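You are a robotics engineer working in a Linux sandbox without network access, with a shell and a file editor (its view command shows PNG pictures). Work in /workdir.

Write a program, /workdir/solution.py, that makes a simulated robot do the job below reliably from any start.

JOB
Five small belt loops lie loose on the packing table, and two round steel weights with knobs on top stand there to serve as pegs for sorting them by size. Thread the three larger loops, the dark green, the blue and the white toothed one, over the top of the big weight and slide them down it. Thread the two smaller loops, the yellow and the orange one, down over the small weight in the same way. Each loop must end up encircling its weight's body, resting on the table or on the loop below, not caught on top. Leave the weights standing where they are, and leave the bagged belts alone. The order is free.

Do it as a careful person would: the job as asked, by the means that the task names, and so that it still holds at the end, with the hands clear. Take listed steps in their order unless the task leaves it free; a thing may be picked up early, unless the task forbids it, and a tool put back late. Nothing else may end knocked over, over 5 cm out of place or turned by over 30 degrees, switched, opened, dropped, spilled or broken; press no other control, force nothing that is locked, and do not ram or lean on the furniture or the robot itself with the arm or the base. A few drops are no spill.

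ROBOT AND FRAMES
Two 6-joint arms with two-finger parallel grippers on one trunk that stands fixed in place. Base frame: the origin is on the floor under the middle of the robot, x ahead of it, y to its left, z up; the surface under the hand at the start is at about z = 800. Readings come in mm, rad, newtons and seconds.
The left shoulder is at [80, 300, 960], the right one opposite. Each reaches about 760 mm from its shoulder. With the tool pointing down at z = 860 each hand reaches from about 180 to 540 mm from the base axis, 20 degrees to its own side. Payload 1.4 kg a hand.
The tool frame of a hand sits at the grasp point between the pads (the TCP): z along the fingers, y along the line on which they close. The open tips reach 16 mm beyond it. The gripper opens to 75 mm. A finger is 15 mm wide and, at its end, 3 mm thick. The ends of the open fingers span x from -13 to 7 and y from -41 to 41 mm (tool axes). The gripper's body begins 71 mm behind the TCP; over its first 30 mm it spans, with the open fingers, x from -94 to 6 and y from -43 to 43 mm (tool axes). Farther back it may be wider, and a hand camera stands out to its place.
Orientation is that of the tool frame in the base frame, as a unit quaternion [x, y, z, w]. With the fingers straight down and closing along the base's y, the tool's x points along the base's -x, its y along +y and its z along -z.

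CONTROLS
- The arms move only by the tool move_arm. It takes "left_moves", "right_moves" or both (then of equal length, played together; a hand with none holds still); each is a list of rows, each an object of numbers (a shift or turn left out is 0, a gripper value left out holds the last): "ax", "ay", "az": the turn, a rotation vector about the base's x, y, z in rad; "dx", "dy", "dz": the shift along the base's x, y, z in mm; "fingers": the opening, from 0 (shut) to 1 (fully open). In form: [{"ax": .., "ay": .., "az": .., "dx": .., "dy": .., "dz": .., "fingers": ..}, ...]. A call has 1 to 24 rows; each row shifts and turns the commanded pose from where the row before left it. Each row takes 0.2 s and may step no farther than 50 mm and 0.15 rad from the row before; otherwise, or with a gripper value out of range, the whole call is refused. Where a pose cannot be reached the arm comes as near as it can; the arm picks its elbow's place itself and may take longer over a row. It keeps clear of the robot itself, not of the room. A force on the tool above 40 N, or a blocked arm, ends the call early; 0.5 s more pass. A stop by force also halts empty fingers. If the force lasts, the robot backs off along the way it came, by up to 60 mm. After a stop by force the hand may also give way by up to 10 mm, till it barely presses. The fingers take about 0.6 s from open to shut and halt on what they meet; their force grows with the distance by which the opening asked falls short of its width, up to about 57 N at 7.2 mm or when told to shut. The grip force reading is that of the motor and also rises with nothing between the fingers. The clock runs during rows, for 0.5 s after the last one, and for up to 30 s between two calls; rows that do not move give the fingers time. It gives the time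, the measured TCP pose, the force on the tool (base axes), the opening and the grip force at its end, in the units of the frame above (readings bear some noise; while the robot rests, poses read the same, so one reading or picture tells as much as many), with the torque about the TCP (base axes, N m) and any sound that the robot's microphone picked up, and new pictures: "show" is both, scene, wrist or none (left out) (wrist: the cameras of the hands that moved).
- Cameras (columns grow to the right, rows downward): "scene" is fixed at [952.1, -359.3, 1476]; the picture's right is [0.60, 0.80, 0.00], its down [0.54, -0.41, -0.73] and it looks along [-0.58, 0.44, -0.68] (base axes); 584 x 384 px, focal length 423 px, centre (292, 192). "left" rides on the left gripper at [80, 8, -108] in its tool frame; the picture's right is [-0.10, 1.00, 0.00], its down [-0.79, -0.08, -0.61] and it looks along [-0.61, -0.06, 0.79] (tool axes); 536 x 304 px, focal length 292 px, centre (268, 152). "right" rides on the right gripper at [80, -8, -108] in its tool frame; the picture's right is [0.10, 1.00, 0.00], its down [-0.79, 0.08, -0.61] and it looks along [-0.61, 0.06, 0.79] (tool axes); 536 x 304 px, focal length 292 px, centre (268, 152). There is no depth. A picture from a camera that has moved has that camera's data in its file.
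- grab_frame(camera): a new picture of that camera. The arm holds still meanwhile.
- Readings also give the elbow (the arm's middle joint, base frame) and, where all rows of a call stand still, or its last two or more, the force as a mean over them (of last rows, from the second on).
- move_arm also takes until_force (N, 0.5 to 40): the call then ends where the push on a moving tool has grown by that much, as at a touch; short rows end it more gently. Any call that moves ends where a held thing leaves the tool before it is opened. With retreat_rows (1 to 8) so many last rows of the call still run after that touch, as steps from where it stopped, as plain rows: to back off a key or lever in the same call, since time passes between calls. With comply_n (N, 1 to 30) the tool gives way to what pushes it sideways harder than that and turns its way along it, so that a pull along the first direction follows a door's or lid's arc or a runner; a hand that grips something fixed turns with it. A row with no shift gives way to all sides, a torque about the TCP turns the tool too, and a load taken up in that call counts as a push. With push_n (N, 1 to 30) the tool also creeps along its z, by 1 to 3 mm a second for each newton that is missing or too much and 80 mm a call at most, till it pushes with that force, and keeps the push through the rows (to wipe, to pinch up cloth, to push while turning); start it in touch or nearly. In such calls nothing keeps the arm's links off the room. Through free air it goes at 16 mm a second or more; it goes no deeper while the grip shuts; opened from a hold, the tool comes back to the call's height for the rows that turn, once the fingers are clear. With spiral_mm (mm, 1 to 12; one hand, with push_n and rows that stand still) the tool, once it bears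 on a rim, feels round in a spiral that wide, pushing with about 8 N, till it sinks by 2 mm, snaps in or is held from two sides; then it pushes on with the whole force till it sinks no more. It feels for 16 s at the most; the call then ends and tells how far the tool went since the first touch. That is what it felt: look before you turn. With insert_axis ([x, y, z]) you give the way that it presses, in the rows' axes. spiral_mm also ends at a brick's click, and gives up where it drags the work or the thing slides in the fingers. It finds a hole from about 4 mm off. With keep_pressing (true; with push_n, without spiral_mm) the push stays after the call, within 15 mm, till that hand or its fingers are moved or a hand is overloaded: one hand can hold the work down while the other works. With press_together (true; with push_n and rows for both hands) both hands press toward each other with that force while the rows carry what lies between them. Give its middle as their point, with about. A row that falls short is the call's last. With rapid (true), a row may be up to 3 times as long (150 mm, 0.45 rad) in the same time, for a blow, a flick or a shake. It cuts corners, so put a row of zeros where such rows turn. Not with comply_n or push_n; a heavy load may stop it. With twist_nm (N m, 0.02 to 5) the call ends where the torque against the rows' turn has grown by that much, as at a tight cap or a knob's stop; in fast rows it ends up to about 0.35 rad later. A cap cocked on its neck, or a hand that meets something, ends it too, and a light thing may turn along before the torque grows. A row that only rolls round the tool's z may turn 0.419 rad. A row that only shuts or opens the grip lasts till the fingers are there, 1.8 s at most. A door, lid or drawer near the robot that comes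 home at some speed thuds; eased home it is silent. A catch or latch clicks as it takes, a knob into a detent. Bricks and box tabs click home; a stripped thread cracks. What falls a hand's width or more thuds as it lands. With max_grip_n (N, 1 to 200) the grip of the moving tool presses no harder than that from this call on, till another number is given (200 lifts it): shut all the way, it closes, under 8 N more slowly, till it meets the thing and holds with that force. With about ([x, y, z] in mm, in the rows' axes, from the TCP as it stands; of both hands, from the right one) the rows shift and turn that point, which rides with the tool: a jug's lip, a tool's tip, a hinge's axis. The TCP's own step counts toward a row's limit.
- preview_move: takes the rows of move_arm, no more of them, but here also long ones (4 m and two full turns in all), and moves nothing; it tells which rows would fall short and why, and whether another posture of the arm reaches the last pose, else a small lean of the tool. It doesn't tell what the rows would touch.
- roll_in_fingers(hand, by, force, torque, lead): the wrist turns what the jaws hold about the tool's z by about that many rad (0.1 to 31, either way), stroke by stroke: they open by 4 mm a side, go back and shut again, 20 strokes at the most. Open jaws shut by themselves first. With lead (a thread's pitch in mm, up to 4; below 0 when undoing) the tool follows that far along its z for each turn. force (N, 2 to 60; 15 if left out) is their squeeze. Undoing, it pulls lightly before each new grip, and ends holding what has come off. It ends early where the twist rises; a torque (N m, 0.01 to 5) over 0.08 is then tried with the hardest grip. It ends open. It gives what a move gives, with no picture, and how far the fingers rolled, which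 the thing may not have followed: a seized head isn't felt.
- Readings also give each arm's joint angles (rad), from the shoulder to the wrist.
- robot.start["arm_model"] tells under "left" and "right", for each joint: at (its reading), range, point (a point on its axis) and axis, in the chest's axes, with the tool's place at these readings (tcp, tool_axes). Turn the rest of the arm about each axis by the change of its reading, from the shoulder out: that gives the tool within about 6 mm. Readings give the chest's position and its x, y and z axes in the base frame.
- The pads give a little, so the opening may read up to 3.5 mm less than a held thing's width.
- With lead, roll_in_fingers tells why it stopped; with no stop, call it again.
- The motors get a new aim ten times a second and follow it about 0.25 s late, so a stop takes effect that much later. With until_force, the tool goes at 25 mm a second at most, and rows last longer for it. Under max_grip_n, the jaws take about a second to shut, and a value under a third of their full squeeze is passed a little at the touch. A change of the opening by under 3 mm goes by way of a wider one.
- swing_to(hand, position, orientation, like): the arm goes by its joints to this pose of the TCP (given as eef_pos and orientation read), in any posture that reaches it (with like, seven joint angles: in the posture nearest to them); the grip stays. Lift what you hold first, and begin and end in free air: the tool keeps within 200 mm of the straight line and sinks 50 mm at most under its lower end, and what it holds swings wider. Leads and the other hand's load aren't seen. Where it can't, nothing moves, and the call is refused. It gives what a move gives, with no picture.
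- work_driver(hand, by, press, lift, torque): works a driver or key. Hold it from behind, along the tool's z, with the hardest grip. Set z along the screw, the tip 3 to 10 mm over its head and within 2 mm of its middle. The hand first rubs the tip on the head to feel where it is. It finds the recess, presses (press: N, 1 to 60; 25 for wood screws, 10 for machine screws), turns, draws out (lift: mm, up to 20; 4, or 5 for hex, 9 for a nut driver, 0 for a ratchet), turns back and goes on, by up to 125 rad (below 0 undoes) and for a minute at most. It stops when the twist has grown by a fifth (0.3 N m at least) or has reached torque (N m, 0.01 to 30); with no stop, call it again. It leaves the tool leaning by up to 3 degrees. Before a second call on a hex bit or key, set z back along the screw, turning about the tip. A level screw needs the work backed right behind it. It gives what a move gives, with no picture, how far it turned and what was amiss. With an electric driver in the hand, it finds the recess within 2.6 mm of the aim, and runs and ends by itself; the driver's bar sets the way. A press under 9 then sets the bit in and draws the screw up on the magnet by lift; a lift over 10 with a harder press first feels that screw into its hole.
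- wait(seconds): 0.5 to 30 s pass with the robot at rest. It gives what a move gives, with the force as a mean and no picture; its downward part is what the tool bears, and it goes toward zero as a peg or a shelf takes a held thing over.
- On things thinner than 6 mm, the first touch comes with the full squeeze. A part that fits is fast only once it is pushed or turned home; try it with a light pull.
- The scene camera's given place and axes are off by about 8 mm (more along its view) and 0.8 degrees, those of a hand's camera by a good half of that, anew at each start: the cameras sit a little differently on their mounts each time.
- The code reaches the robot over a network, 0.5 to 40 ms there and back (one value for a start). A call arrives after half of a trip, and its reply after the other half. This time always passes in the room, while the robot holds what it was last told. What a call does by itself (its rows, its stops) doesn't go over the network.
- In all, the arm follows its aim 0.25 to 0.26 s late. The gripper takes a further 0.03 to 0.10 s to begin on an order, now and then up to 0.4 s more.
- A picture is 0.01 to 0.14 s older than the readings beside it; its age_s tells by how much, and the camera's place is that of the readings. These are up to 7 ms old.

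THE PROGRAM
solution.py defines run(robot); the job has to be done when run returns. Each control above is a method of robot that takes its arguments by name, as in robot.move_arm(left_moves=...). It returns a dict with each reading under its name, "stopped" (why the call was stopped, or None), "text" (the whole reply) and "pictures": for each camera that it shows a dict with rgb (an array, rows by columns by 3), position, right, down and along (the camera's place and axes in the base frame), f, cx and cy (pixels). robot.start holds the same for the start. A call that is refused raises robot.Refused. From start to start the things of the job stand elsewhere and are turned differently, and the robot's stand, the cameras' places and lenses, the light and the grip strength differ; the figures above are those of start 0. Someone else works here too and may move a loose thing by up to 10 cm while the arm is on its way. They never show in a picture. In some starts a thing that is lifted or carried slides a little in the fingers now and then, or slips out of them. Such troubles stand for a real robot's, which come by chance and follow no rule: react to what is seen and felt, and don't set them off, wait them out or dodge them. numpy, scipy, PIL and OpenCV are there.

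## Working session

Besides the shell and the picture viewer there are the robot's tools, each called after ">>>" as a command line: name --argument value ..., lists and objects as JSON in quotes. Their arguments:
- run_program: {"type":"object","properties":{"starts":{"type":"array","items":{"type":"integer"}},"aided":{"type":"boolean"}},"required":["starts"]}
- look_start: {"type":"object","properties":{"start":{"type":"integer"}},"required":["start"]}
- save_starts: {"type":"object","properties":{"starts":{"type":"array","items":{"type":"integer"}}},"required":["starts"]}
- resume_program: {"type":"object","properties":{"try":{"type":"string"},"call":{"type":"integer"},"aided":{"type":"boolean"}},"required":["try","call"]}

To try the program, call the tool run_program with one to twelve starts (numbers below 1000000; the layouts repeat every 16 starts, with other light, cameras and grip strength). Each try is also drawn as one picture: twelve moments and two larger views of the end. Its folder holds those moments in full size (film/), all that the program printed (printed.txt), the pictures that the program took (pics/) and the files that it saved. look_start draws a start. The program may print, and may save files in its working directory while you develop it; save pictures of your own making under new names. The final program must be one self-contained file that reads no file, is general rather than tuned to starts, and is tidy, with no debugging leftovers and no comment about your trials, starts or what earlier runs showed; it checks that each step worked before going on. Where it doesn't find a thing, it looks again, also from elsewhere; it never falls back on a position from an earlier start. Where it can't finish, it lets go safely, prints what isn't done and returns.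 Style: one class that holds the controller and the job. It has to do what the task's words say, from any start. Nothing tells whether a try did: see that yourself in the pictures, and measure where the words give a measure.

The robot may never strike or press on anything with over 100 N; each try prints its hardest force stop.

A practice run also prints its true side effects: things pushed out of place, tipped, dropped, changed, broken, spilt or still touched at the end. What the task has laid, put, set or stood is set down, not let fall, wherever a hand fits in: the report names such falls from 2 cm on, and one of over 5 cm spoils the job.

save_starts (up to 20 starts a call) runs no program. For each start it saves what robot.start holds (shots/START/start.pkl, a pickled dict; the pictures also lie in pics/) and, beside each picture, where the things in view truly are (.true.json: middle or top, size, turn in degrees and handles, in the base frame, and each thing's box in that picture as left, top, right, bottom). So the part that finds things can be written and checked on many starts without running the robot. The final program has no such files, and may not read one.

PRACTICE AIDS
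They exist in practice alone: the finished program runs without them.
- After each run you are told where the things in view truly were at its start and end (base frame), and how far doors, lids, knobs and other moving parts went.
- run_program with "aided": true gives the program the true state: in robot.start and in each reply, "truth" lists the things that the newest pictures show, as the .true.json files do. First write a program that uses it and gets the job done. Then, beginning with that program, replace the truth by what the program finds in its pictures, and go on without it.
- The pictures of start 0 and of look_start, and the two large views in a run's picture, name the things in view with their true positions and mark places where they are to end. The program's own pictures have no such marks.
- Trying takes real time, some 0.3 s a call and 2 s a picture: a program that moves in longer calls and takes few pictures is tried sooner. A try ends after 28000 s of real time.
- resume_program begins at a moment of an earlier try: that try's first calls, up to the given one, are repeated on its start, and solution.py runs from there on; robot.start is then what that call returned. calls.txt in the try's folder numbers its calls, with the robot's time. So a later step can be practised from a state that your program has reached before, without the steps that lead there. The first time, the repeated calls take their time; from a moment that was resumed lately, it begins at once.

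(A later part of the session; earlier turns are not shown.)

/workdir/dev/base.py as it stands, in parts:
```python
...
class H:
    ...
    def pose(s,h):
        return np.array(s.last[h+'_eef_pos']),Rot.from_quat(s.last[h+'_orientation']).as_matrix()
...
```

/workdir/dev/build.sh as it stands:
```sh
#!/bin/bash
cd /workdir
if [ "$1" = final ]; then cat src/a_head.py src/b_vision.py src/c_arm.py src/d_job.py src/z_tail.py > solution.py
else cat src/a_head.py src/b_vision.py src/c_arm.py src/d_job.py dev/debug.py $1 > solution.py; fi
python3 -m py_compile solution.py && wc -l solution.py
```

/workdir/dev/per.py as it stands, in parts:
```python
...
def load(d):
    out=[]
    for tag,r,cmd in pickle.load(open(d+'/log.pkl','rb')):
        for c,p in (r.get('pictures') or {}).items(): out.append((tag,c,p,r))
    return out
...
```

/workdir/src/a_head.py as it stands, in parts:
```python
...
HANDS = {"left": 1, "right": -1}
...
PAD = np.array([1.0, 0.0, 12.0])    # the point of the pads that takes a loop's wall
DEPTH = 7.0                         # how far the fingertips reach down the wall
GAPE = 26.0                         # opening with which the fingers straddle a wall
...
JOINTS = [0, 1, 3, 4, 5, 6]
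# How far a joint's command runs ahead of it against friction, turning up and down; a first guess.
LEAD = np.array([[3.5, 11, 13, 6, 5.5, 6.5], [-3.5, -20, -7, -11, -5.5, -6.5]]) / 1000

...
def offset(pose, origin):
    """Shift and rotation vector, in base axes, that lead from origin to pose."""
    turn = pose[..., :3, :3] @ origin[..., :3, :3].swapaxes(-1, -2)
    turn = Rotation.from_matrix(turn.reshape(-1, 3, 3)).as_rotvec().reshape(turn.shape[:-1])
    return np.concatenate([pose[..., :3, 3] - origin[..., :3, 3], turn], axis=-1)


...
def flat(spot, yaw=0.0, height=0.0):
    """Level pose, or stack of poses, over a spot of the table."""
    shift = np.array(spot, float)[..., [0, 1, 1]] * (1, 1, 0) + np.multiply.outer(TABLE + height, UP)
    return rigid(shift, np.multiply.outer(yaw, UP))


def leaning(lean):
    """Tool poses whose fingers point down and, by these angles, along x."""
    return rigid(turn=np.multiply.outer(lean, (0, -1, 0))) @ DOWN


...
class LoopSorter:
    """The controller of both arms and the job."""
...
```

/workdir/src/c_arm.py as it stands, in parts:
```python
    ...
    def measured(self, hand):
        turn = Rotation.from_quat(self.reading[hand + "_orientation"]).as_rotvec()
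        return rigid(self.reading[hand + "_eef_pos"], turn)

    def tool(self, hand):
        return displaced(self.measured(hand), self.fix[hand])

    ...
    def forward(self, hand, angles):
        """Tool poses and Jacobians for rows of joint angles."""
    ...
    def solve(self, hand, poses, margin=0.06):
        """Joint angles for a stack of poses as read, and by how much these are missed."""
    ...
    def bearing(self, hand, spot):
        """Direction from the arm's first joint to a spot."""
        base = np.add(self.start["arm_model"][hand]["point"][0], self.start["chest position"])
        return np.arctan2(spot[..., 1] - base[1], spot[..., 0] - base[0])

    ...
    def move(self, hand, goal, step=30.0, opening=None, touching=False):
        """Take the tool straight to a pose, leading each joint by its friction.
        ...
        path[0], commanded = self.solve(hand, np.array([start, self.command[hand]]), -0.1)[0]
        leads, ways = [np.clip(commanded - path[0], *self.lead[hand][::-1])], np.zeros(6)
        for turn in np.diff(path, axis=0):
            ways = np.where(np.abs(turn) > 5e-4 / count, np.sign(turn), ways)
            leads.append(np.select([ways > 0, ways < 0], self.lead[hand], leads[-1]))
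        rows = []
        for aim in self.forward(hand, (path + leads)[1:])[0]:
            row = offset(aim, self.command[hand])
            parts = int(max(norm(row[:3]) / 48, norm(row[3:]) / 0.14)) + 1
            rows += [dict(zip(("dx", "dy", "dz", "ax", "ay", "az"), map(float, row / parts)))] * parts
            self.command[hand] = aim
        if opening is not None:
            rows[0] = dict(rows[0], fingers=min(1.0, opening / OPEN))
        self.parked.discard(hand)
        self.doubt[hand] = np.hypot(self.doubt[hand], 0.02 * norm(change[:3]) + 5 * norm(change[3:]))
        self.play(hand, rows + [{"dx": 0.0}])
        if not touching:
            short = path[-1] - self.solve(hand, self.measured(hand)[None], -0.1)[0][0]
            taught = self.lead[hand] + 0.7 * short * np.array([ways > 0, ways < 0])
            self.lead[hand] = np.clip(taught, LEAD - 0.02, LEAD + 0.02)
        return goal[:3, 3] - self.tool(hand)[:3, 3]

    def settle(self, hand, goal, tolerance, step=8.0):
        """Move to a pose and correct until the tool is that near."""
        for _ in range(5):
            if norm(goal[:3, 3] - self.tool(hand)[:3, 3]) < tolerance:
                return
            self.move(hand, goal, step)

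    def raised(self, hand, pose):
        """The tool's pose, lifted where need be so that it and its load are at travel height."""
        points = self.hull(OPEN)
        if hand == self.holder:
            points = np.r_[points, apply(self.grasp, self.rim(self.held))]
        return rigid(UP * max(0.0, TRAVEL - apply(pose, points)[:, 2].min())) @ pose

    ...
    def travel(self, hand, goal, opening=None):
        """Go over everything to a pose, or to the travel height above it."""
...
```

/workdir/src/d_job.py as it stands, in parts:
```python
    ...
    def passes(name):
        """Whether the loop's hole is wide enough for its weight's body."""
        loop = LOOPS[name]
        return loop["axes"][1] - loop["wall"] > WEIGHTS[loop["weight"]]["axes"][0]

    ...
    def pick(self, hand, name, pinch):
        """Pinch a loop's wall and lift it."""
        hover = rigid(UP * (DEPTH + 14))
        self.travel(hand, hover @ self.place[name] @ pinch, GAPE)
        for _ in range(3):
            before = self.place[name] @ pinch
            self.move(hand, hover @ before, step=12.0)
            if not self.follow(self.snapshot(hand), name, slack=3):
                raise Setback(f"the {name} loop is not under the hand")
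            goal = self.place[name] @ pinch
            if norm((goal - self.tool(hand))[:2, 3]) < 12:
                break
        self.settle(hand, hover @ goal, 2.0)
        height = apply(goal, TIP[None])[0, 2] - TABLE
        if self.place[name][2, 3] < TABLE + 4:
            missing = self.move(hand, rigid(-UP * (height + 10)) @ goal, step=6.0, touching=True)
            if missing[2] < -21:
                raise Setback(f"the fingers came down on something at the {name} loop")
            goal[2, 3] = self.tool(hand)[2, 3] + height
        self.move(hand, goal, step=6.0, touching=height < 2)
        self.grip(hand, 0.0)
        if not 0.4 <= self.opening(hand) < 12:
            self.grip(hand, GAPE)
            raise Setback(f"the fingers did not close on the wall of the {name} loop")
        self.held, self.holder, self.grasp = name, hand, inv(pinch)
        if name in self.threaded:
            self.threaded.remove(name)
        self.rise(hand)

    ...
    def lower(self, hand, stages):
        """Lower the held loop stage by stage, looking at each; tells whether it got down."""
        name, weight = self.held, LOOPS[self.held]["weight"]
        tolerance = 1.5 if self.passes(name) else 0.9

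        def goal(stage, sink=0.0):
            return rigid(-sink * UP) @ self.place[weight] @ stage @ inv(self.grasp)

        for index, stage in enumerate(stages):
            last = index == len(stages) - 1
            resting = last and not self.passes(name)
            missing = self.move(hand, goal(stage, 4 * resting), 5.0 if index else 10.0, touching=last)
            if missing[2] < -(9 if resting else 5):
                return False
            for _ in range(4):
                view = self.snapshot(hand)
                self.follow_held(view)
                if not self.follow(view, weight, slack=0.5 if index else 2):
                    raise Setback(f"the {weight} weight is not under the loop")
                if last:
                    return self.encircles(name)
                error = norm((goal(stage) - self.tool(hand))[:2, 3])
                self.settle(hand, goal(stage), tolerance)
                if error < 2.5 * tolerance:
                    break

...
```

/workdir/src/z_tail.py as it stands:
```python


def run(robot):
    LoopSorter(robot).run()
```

View /workdir/view/s.png

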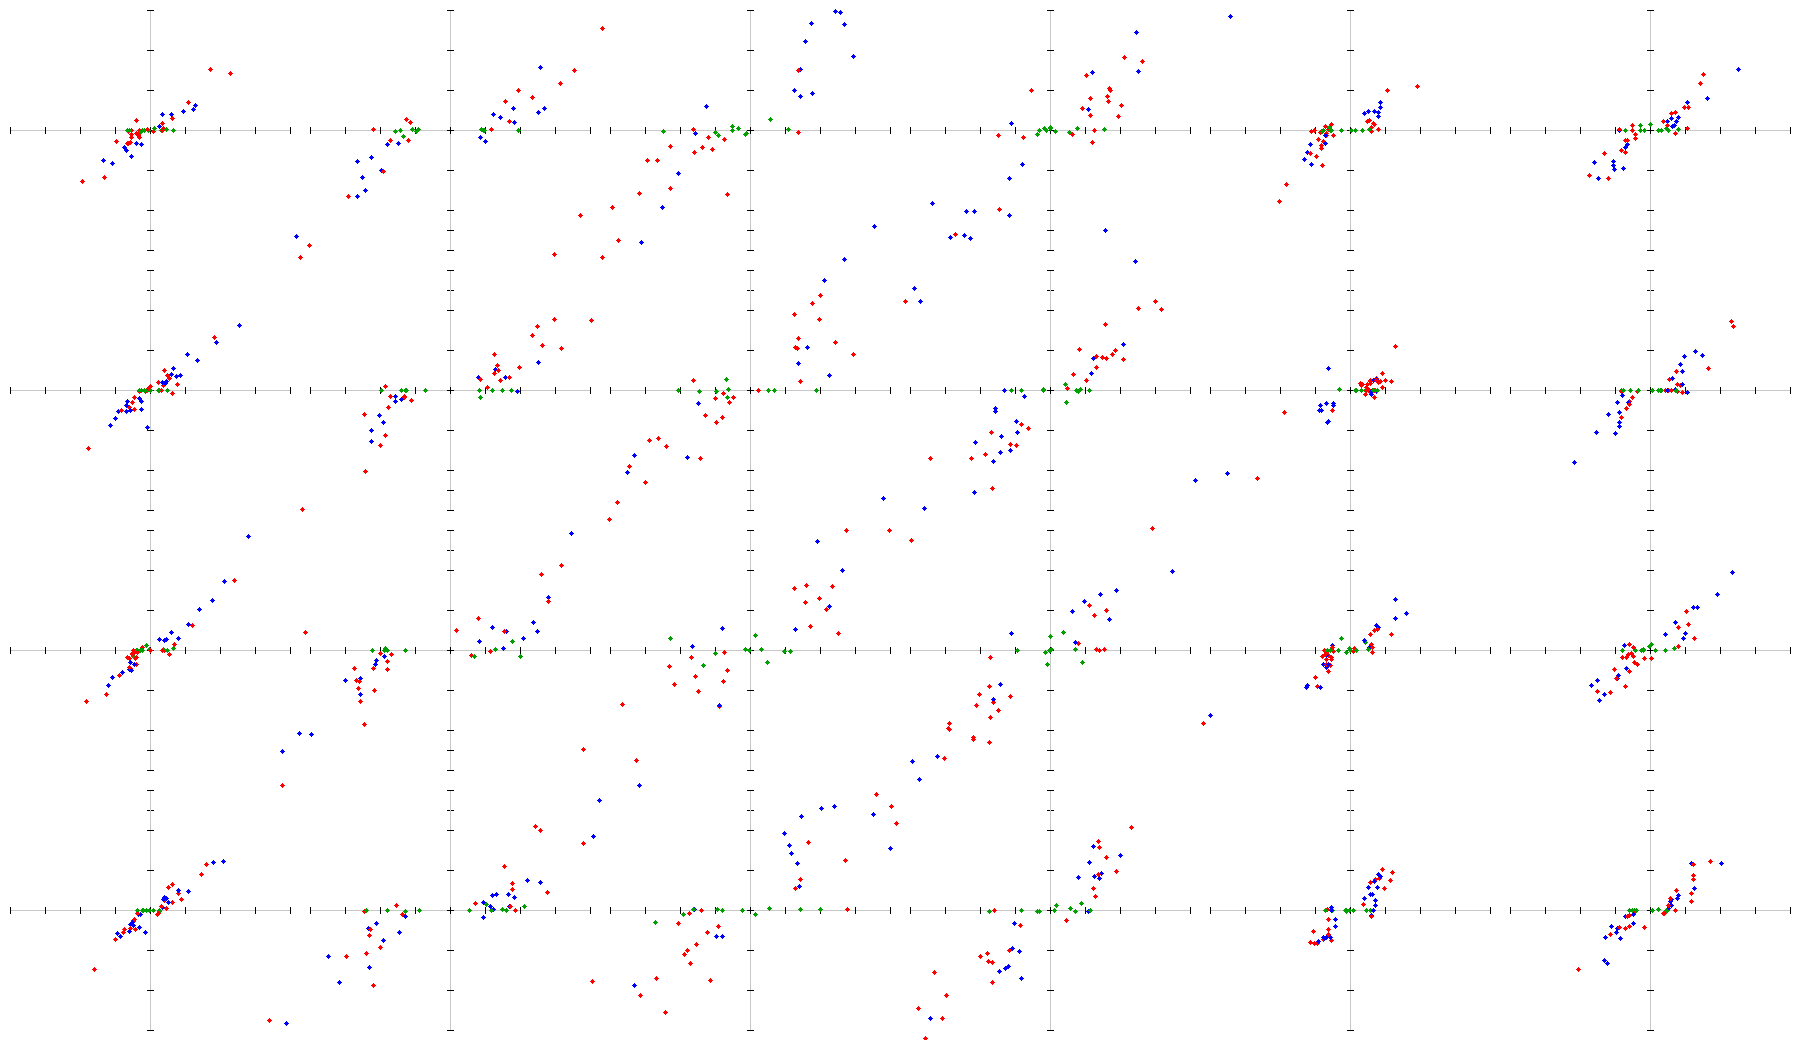

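```bash
cd /workdir; python3 - <<'E'
s=open('src/c_arm.py').read()
s=s.replace("parts = int(max(norm(row[:3]) / 48, norm(row[3:]) / 0.14)) + 1","parts = int(max(norm(row[:3]), 350 * norm(row[3:])) / min(getattr(self,'pace',1.3) * step, 48)) + 1")
open('src/c_arm.py','w').write(s)
E
cat > dev/x1.py <<'E'
def experiment(d):
    log=[]; rng=np.random.default_rng(1)
    def q(h,p): return d.solve(h,p[None],-.1)[0][0]
    for h,spot,lean in (('right',(520,-40),30),('left',(470,150),10)):
        g=flat(spot,d.bearing(h,np.array(spot)),125)@leaning(np.radians(lean))
        d.pace=1.3; d.travel(h,g)
        for pace in (3,.4,.15):
          d.pace=pace; M=[]
          for i in range(22):
            q0=q(h,d.measured(h)); c0=q(h,d.command[h])
            size=rng.choice([1,2,4,8]); goal=d.tool(h); goal[:3,3]+=rng.standard_normal(3)*size*.7+.1*(g-goal)[:3,3]; goal[:3,:3]=g[:3,:3]
            m=d.move(h,goal,8.); M.append(m)
            log.append((h,q0,c0,None if goal is None else q(h,goal),q(h,d.command[h]),q(h,d.measured(h)),d.reading['time'],pace))
          print(h,pace,np.sqrt(np.mean(np.square(M[5:]),0)).round(2).tolist(),(d.lead[h]*1000).round().tolist())
    pickle.dump(log,open('log.pkl','wb'))
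E
dev/build.sh dev/x1.py
```

```text
1010 solution.py
```

>>> run_program --starts '[0,5]' --aided true

```text
start 0: the program ran to its end; ended at 237 s after 138 calls; force stops 0; side effects: none; picture: runs/021_start0/film.png
truly, at the start (base frame, mm): 60 mm flat belt middle [412.0, 70.0, 806.0], turned -34.0 degrees; check weight middle [592.0, 124.0, 819.0], turned -86.0 degrees; 54 mm flat belt middle [496.0, 207.0, 804.0], turned 77.0 degrees; 90 mm timing belt middle [438.0, -44.0, 808.0], turned 93.0 degrees; check weight middle [528.0, 51.0, 833.0], turned 10.0 degrees; 90 mm flat belt middle [429.0, -193.0, 808.0], turned -157.0 degrees; green belt middle [611.0, -147.0, 806.0], turned 49.0 degrees; packing list middle [790.0, 280.0, 800.0], its own corners [[736.0, 163.0, 800.0], [918.0, 268.0, 801.0], [844.0, 397.0, 800.0], [662.0, 292.0, 800.0]], 100% lying open
truly, at the end (base frame, mm): 60 mm flat belt middle [412.0, 70.0, 806.0], turned -34.0 degrees; check weight middle [592.0, 124.0, 819.0], turned -86.0 degrees; 54 mm flat belt middle [496.0, 207.0, 804.0], turned 77.0 degrees; 90 mm timing belt middle [438.0, -44.0, 808.0], turned 93.0 degrees; check weight middle [528.0, 51.0, 833.0], turned 10.0 degrees; 90 mm flat belt middle [429.0, -193.0, 808.0], turned -157.0 degrees; green belt middle [611.0, -147.0, 806.0], turned 49.0 degrees; packing list middle [790.0, 280.0, 800.0], its own corners [[736.0, 163.0, 800.0], [918.0, 268.0, 801.0], [844.0, 397.0, 800.0], [662.0, 292.0, 800.0]], 100% lying open
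right 3 [1.28, 0.66, 1.57] [[1.0, 17.0, -1.0, 5.0, 3.0, 5.0], [-3.0, -16.0, -13.0, -1.0, -6.0, -3.0]]
right 0.4 [1.37, 1.28, 2.52] [[3.0, 12.0, 16.0, 6.0, 7.0, 5.0], [-1.0, -19.0, -5.0, -12.0, -4.0, -4.0]]
right 0.15 [1.57, 1.33, 2.2] [[2.0, 15.0, -1.0, 4.0, 4.0, 1.0], [-6.0, -15.0, -4.0, 2.0, -11.0, -8.0]]
left 3 [0.49, 0.65, 0.65] [[0.0, 17.0, 3.0, 16.0, 5.0, 4.0], [-0.0, -12.0, -21.0, 1.0, 0.0, -5.0]]
left 0.4 [1.42, 0.7, 2.11] [[3.0, 18.0, 14.0, 11.0, 7.0, 3.0], [-2.0, -20.0, -20.0, -11.0, -1.0, -2.0]]
left 0.15 [0.78, 0.83, 1.97] [[-2.0, 14.0, 8.0, 3.0, 3.0, 2.0], [-5.0, -12.0, -6.0, -4.0, -2.0, -9.0]]

start 5: the program ran to its end; ended at 237 s after 138 calls; force stops 0; side effects: none; picture: runs/021_start5/film.png
truly, at the start (base frame, mm): 60 mm flat belt middle [463.0, 91.0, 806.0], turned 177.0 degrees; check weight middle [564.0, 226.0, 819.0], turned -21.0 degrees; 54 mm flat belt middle [498.0, 348.0, 804.0], turned -107.0 degrees; 90 mm timing belt middle [446.0, -28.0, 808.0], turned 41.0 degrees; check weight middle [567.0, 16.0, 833.0], turned -90.0 degrees; 90 mm flat belt middle [470.0, -159.0, 808.0], turned 30.0 degrees; green belt middle [630.0, -181.0, 806.0], turned -83.0 degrees
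truly, at the end (base frame, mm): 60 mm flat belt middle [463.0, 91.0, 806.0], turned 177.0 degrees; check weight middle [564.0, 226.0, 819.0], turned -21.0 degrees; 54 mm flat belt middle [498.0, 348.0, 804.0], turned -107.0 degrees; 90 mm timing belt middle [446.0, -28.0, 808.0], turned 41.0 degrees; check weight middle [567.0, 16.0, 833.0], turned -90.0 degrees; 90 mm flat belt middle [470.0, -159.0, 808.0], turned 30.0 degrees; green belt middle [630.0, -181.0, 806.0], turned -83.0 degrees; packing list middle [840.0, 330.0, 800.0], its own corners [[786.0, 213.0, 800.0], [968.0, 318.0, 801.0], [894.0, 447.0, 800.0], [712.0, 342.0, 800.0]], 100% lying open
right 3 [0.83, 0.85, 2.01] [[2.0, 11.0, 8.0, 6.0, 1.0, 4.0], [-3.0, -19.0, -11.0, -4.0, -4.0, -5.0]]
right 0.4 [0.84, 1.1, 1.44] [[4.0, 12.0, 1.0, 4.0, 6.0, 3.0], [-3.0, -15.0, -12.0, 3.0, -8.0, -4.0]]
right 0.15 [1.09, 0.79, 2.25] [[3.0, 20.0, -7.0, 12.0, 1.0, -4.0], [-6.0, -9.0, -22.0, 9.0, -7.0, -10.0]]
left 3 [0.74, 0.55, 1.14] [[1.0, 6.0, 11.0, -4.0, 2.0, 2.0], [-2.0, -18.0, 3.0, -6.0, -3.0, -5.0]]
left 0.4 [0.95, 0.93, 1.33] [[1.0, 14.0, 9.0, 5.0, 2.0, 2.0], [-4.0, -19.0, -11.0, -5.0, -2.0, -6.0]]
left 0.15 [1.5, 0.8, 2.4] [[2.0, 0.0, 24.0, -8.0, -0.0, 6.0], [-3.0, -21.0, 9.0, -15.0, -4.0, -1.0]]
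```

```bash
cd /workdir; cat > dev/t_fr2.py <<'E'
import sys,pickle
sys.path.insert(0,'.'); from solution import *
class R: pass
L=pickle.load(open('runs/018_start21/log.pkl','rb'))
r=R(); r.start=L[0][1]; S=LoopSorter(r)
for tag,rd,cmd in L[:60:4]:
    if 'right_eef_pos' not in rd: continue
    S.reading=rd
    for h in HANDS:
        q=np.array(rd[h+'_joint angles'])[JOINTS]; o=offset(S.measured(h),S.forward(h,q[None])[0][0])
        print(h[0],o[:3].round(2).tolist(),(o[3:]*1000).round(1).tolist(),((S.solve(h,S.measured(h)[None],-.1)[0][0]-q)*1000).round(1).tolist(),end='   ')
    print()
print(rd['right_eef_pos'],rd['right_orientation'],rd['right_joint angles'])
L=pickle.load(open('runs/021_start0/log.pkl','rb'))
for e in L[:30]:
    print(((e[3]-e[1])*1000).round().astype(int)[1:4],'moved',((e[5]-e[1])*1000).round().astype(int)[1:4],'lag',((e[4]-e[5])*1000).round().astype(int), 'dcmd',((e[4]-e[2])*1000).round().astype(int)[1:4])
E
python3 dev/t_fr2.py
```

```text
l [0.06, 0.26, 0.06] [0.8, -1.2, -0.1] [-0.3, -1.0, 1.0, -1.2, 0.8, -0.4]   r [-0.88, 0.49, -0.43] [0.2, 2.7, 0.0] [1.2, -0.3, 2.7, 0.3, -0.2, 1.2]   
l [0.07, 0.19, 0.27] [0.9, -1.1, 0.9] [-0.4, -0.9, -0.3, -0.1, 0.5, 0.5]   r [-0.36, 0.2, -0.17] [-0.4, 0.3, 1.0] [0.7, -1.2, 2.1, -0.8, 0.4, -0.3]   
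l [-0.15, 0.08, -0.3] [-2.0, 2.5, 0.9] [-1.2, 2.5, -1.0, 1.5, -1.2, -0.3]   r [0.07, 0.19, 0.2] [1.4, -1.0, 1.9] [-0.0, -0.9, 0.8, -1.4, -1.2, -1.7]   
l [-0.35, 0.08, -0.3] [-2.0, 2.5, 0.9] [-1.4, 1.8, -0.2, 1.4, -1.2, -0.5]   r [-0.25, -0.22, -0.22] [-1.0, -0.6, -0.1] [0.3, -0.9, 2.2, -1.3, 1.2, -0.1]   
l [-0.03, 0.15, 0.01] [-1.4, 0.6, 0.9] [-1.3, 1.0, -1.0, 1.0, -1.2, -0.4]   r [-0.69, 0.31, 0.13] [0.8, 1.0, 3.1] [0.6, -2.2, 3.4, -0.9, -2.3, -1.5]   
l [-0.13, 0.15, 0.01] [-1.4, 0.6, 0.9] [-1.4, 0.6, -0.6, 0.9, -1.2, -0.5]   r [0.06, -0.05, -0.3] [-0.2, 0.4, 0.1] [-0.2, 0.9, -0.5, 0.2, -0.1, -0.2]   
l [-0.24, 0.05, -0.23] [-1.7, 1.5, 0.9] [-1.2, 1.2, -0.0, 0.9, -1.2, -0.3]   r [0.1, -0.18, -0.18] [-0.9, -1.2, -0.5] [0.0, -0.4, 1.4, -1.7, 1.4, 0.3]   
l [-0.34, 0.05, -0.23] [-1.7, 1.5, 0.9] [-1.3, 0.8, 0.4, 0.8, -1.2, -0.4]   r [-0.38, -0.18, -0.37] [-0.8, 0.6, -2.0] [-0.0, -0.8, 2.8, -1.3, 0.8, 1.9]   
l [-0.35, 0.05, -0.02] [-1.4, 0.6, 2.9] [-1.6, -0.3, 0.6, 0.7, -1.2, 1.3]   r [-0.15, 0.2, -0.24] [0.4, -0.1, 0.3] [0.3, -1.4, 3.7, -2.5, -0.3, 0.2]   
l [-0.35, 0.05, -0.02] [-1.4, 0.6, 2.9] [-1.6, -0.3, 0.6, 0.7, -1.2, 1.3]   r [-0.26, 0.37, -0.42] [-1.6, -0.6, 0.2] [1.3, -1.2, 3.8, -2.9, 2.0, 0.2]   
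l [-0.45, 0.05, -0.02] [-1.4, 0.6, 2.9] [-1.7, -0.6, 1.0, 0.6, -1.2, 1.2]   r [-0.09, -0.06, -0.22] [-0.5, 0.5, -0.3] [0.1, 0.2, 0.2, 0.1, 0.5, 0.1]   
l [0.17, 0.29, -0.08] [0.6, -0.6, 1.7] [-0.4, -0.1, 0.5, -0.8, 1.0, 1.1]   r [-0.42, -0.18, -0.33] [-0.9, 0.1, -0.1] [-0.6, -1.3, 2.7, -1.6, 0.8, -0.4]   
l [-0.61, -0.11, -0.13] [-0.3, 1.0, -0.7] [0.6, -1.4, 2.9, -0.7, -0.7, -0.1]   r [-0.45, 0.2, -0.43] [-0.6, 2.0, -0.1] [0.8, -0.0, 2.1, -0.3, 1.2, 0.9]   
l [-0.46, 0.14, -0.03] [-1.0, -0.0, 0.6] [-0.5, -3.4, 6.3, -3.0, -0.9, 0.4]   r [-0.24, 0.03, 0.09] [-1.2, 0.1, -0.1] [0.5, -1.2, 0.9, 0.0, 1.2, 0.6]   
l [-0.34, 0.4, -0.28] [1.0, 1.3, 1.3] [-0.4, -0.2, 1.1, 0.3, 1.1, 0.5]   r [-0.36, -0.06, -0.49] [-0.6, 2.0, -0.1] [0.1, 0.7, 1.5, -0.4, 1.2, 0.2]   
[303.0, -380.1, 949.9] [0.147, 0.989, 0.0, 0.002] [-0.316, 0.108, 0.0, 1.829, 1.199, 1.569, -0.021]
[ 7 -5 -1] moved [  1   0 -16] lag [-2 16 -9  2 -6 -2] dcmd [ 8 -6  0]
[ 31 -52  37] moved [ 28 -43  34] lag [ -2  18 -17   6  -7  -2] dcmd [ 29 -51  39]
[-3  6 -6] moved [ -5  18 -11] lag [ -2 -12   1   3  -5   0] dcmd [-34  36 -15]
[ -6  12 -10] moved [-10  18  -7] lag [-3 -9 -2 -2  2  0] dcmd [ -7  15 -11]
[ -5  10 -11] moved [-3  6 -5] lag [ -3 -12   4  -7  -4  -1] dcmd [ -7  12 -10]
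[-12  20 -13] moved [-11  21 -12] lag [  2 -12   2  -6   2   2] dcmd [-11  18 -11]
[ 4  1 -6] moved [ 2  3 -7] lag [ 4 18  0 -5  4  0] dcmd [32  1 -6]
[-13  22 -10] moved [-17  32 -19] lag [  4  -8 -10   4   1   3] dcmd [-43  23 -10]
[ 22 -28   9] moved [ 25 -46  19] lag [ 5 14  4 -5  1  8] dcmd [ 47 -32  10]
[  6 -16  15] moved [ 14 -20  14] lag [ 4  8  2 -1 -5  9] dcmd [  7 -22  18]
[-15  22 -10] moved [-3  3 -3] lag [ -3 -20  12  -6  -2  -1] dcmd [-31  13  -8]
[-4  6 -2] moved [-1  0  1] lag [ -3 -20  12  -7   1  -2] dcmd [-1  1  0]
[-27  41 -15] moved [-28  37  -9] lag [  3 -18  15 -12   1   7] dcmd [-26  39 -14]
[-1 -2  3] moved [-3 -2  0] lag [  0 -17   1   1  -1  -2] dcmd [ -2 -16  14]
[  4 -11  11] moved [ 3 -5 11] lag [-2 12 -5  0 -3 -4] dcmd [ 31 -11  10]
[ -4  19 -21] moved [-11  36 -30] lag [  4 -10  -3   0   4   8] dcmd [-33  38 -31]
[-7 12 -6] moved [-6 14 -8] lag [ -3 -13   0  -1  -2  -6] dcmd [-9 17 -9]
[  8   5 -14] moved [  2   9 -15] lag [ 2 18 -4 -1  3  0] dcmd [ 33   6 -15]
[  5 -14  13] moved [  9 -13  10] lag [ 0 11 -4  3  3  8] dcmd [  3 -14  14]
[-6  1  2] moved [ 0 -2  1] lag [ -4 -19   0   3  -8  -2] dcmd [-30   3   1]
[-3  0  1] moved [-4  2 -2] lag [ -3 -16  -3   6  -8   7] dcmd [-1 -1  1]
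[  7 -14   8] moved [ 1 -1  7] lag [  1  19 -17   5  -5   4] dcmd [ 36 -15   7]
[-14   4   4] moved [-8 -8 18] lag [ -2 -22  12  -9   1  -4] dcmd [-49  20   4]
[-18  58 -47] moved [-21  52 -33] lag [ -4 -18  14 -14  -5  -5] dcmd [-17  54 -39]
[ 2 -5 -2] moved [  6  -7 -14] lag [  0  12 -10   2   1   0] dcmd [ 37 -32   2]
[ 14 -33  28] moved [  8 -17   4] lag [  2  20 -27  19   3   7] dcmd [ 16 -34  22]
[ 13 -42  43] moved [ 22 -52  45] lag [  3   9 -12  10   4   8] dcmd [ 11 -37  36]
[-14  21  -8] moved [-18  33 -13] lag [  3 -15   1   3   1   5] dcmd [-42  46 -20]
[-1 -2  0] moved [ -2 -13   3] lag [  3 -15  -4   0  -2  -1] dcmd [ -2 -18   0]
[ 14 -40  34] moved [ 12 -35  35] lag [  6  14 -12  10   2   6] dcmd [ 41 -43  46]
```

```bash
cd /workdir; python3 - <<'E'
s=open('src/c_arm.py').read()
s=s.replace("parts = int(max(norm(row[:3]), 350 * norm(row[3:])) / min(getattr(self,'pace',1.3) * step, 48)) + 1","parts = int(max(norm(row[:3]) / 48, norm(row[3:]) / 0.14)) + 1")
s=s.replace("taught = self.lead[hand] + 0.7 * short","taught = self.lead[hand] + 0.2 * short")
old=s[s.index("    def settle"):s.index("    def raised")]
s=s.replace(old,'''    def settle(self, hand, goal, sideways, vertical=3.5):
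        """Correct the tool's place until it is that near to a pose."""
        for _ in range(8):
            missing = (goal - self.tool(hand))[:3, 3]
            if norm(missing[:2]) < sideways and abs(missing[2]) < vertical:
                return
            self.move(hand, goal, step=8.0)

''')
open('src/c_arm.py','w').write(s)
s=open('src/a_head.py').read()
s=s.replace("LEAD = np.array([[3.5, 11, 13, 6, 5.5, 6.5], [-3.5, -20, -7, -11, -5.5, -6.5]]) / 1000","LEAD = np.array([[2.5, 13, 8, 5, 4, 4.5], [-2.5, -17, -8, -6, -4, -4.5]]) / 1000")
s=s.replace("DEPTH = 7.0                         #","DEPTH = 8.0                         #")
open('src/a_head.py','w').write(s)
s=open('src/d_job.py').read()
s=s.replace("""        self.move(hand, goal, step=6.0, touching=height < 2)
""","""        self.move(hand, goal, step=6.0, touching=True)
        if height > 2:
            self.settle(hand, goal, 4.0, 2.0)
""")
s=s.replace("self.settle(hand, hover @ goal, 2.0)","self.settle(hand, hover @ goal, 2.5, 6.0)")
s=s.replace("tolerance = 1.5 if self.passes(name) else 0.9","tolerance = 1.8 if self.passes(name) else 1.1")
open('src/d_job.py','w').write(s)
E
dev/build.sh
```

```text
998 solution.py
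```

>>> run_program --starts '[0]' --aided true

```text
start 0: the program ran to its end; ended at 280 s after 178 calls; force stops 0; side effects: none; picture: runs/022_start0/film.png
truly, at the start (base frame, mm): 60 mm flat belt middle [412.0, 70.0, 806.0], turned -34.0 degrees; check weight middle [592.0, 124.0, 819.0], turned -86.0 degrees; 54 mm flat belt middle [496.0, 207.0, 804.0], turned 77.0 degrees; 90 mm timing belt middle [438.0, -44.0, 808.0], turned 93.0 degrees; check weight middle [528.0, 51.0, 833.0], turned 10.0 degrees; 90 mm flat belt middle [429.0, -193.0, 808.0], turned -157.0 degrees; green belt middle [611.0, -147.0, 806.0], turned 49.0 degrees; packing list middle [790.0, 280.0, 800.0], its own corners [[736.0, 163.0, 800.0], [918.0, 268.0, 801.0], [844.0, 397.0, 800.0], [662.0, 292.0, 800.0]], 100% lying open
truly, at the end (base frame, mm): 60 mm flat belt middle [591.0, 124.0, 814.0], turned 0.0 degrees; check weight middle [593.0, 120.0, 819.0], turned -86.0 degrees; 54 mm flat belt middle [592.0, 124.0, 804.0], turned 113.0 degrees; 90 mm timing belt middle [524.0, 48.0, 824.0], turned 70.0 degrees; check weight middle [528.0, 51.0, 833.0], turned 10.0 degrees; 90 mm flat belt middle [522.0, 54.0, 808.0], turned -142.0 degrees; green belt middle [528.0, 49.0, 850.0], turned 69.0 degrees
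Setback: the blue loop is not under the hand
Setback: the orange loop does not lie round the small weight
threaded ['blue', 'white', 'green', 'yellow']
```

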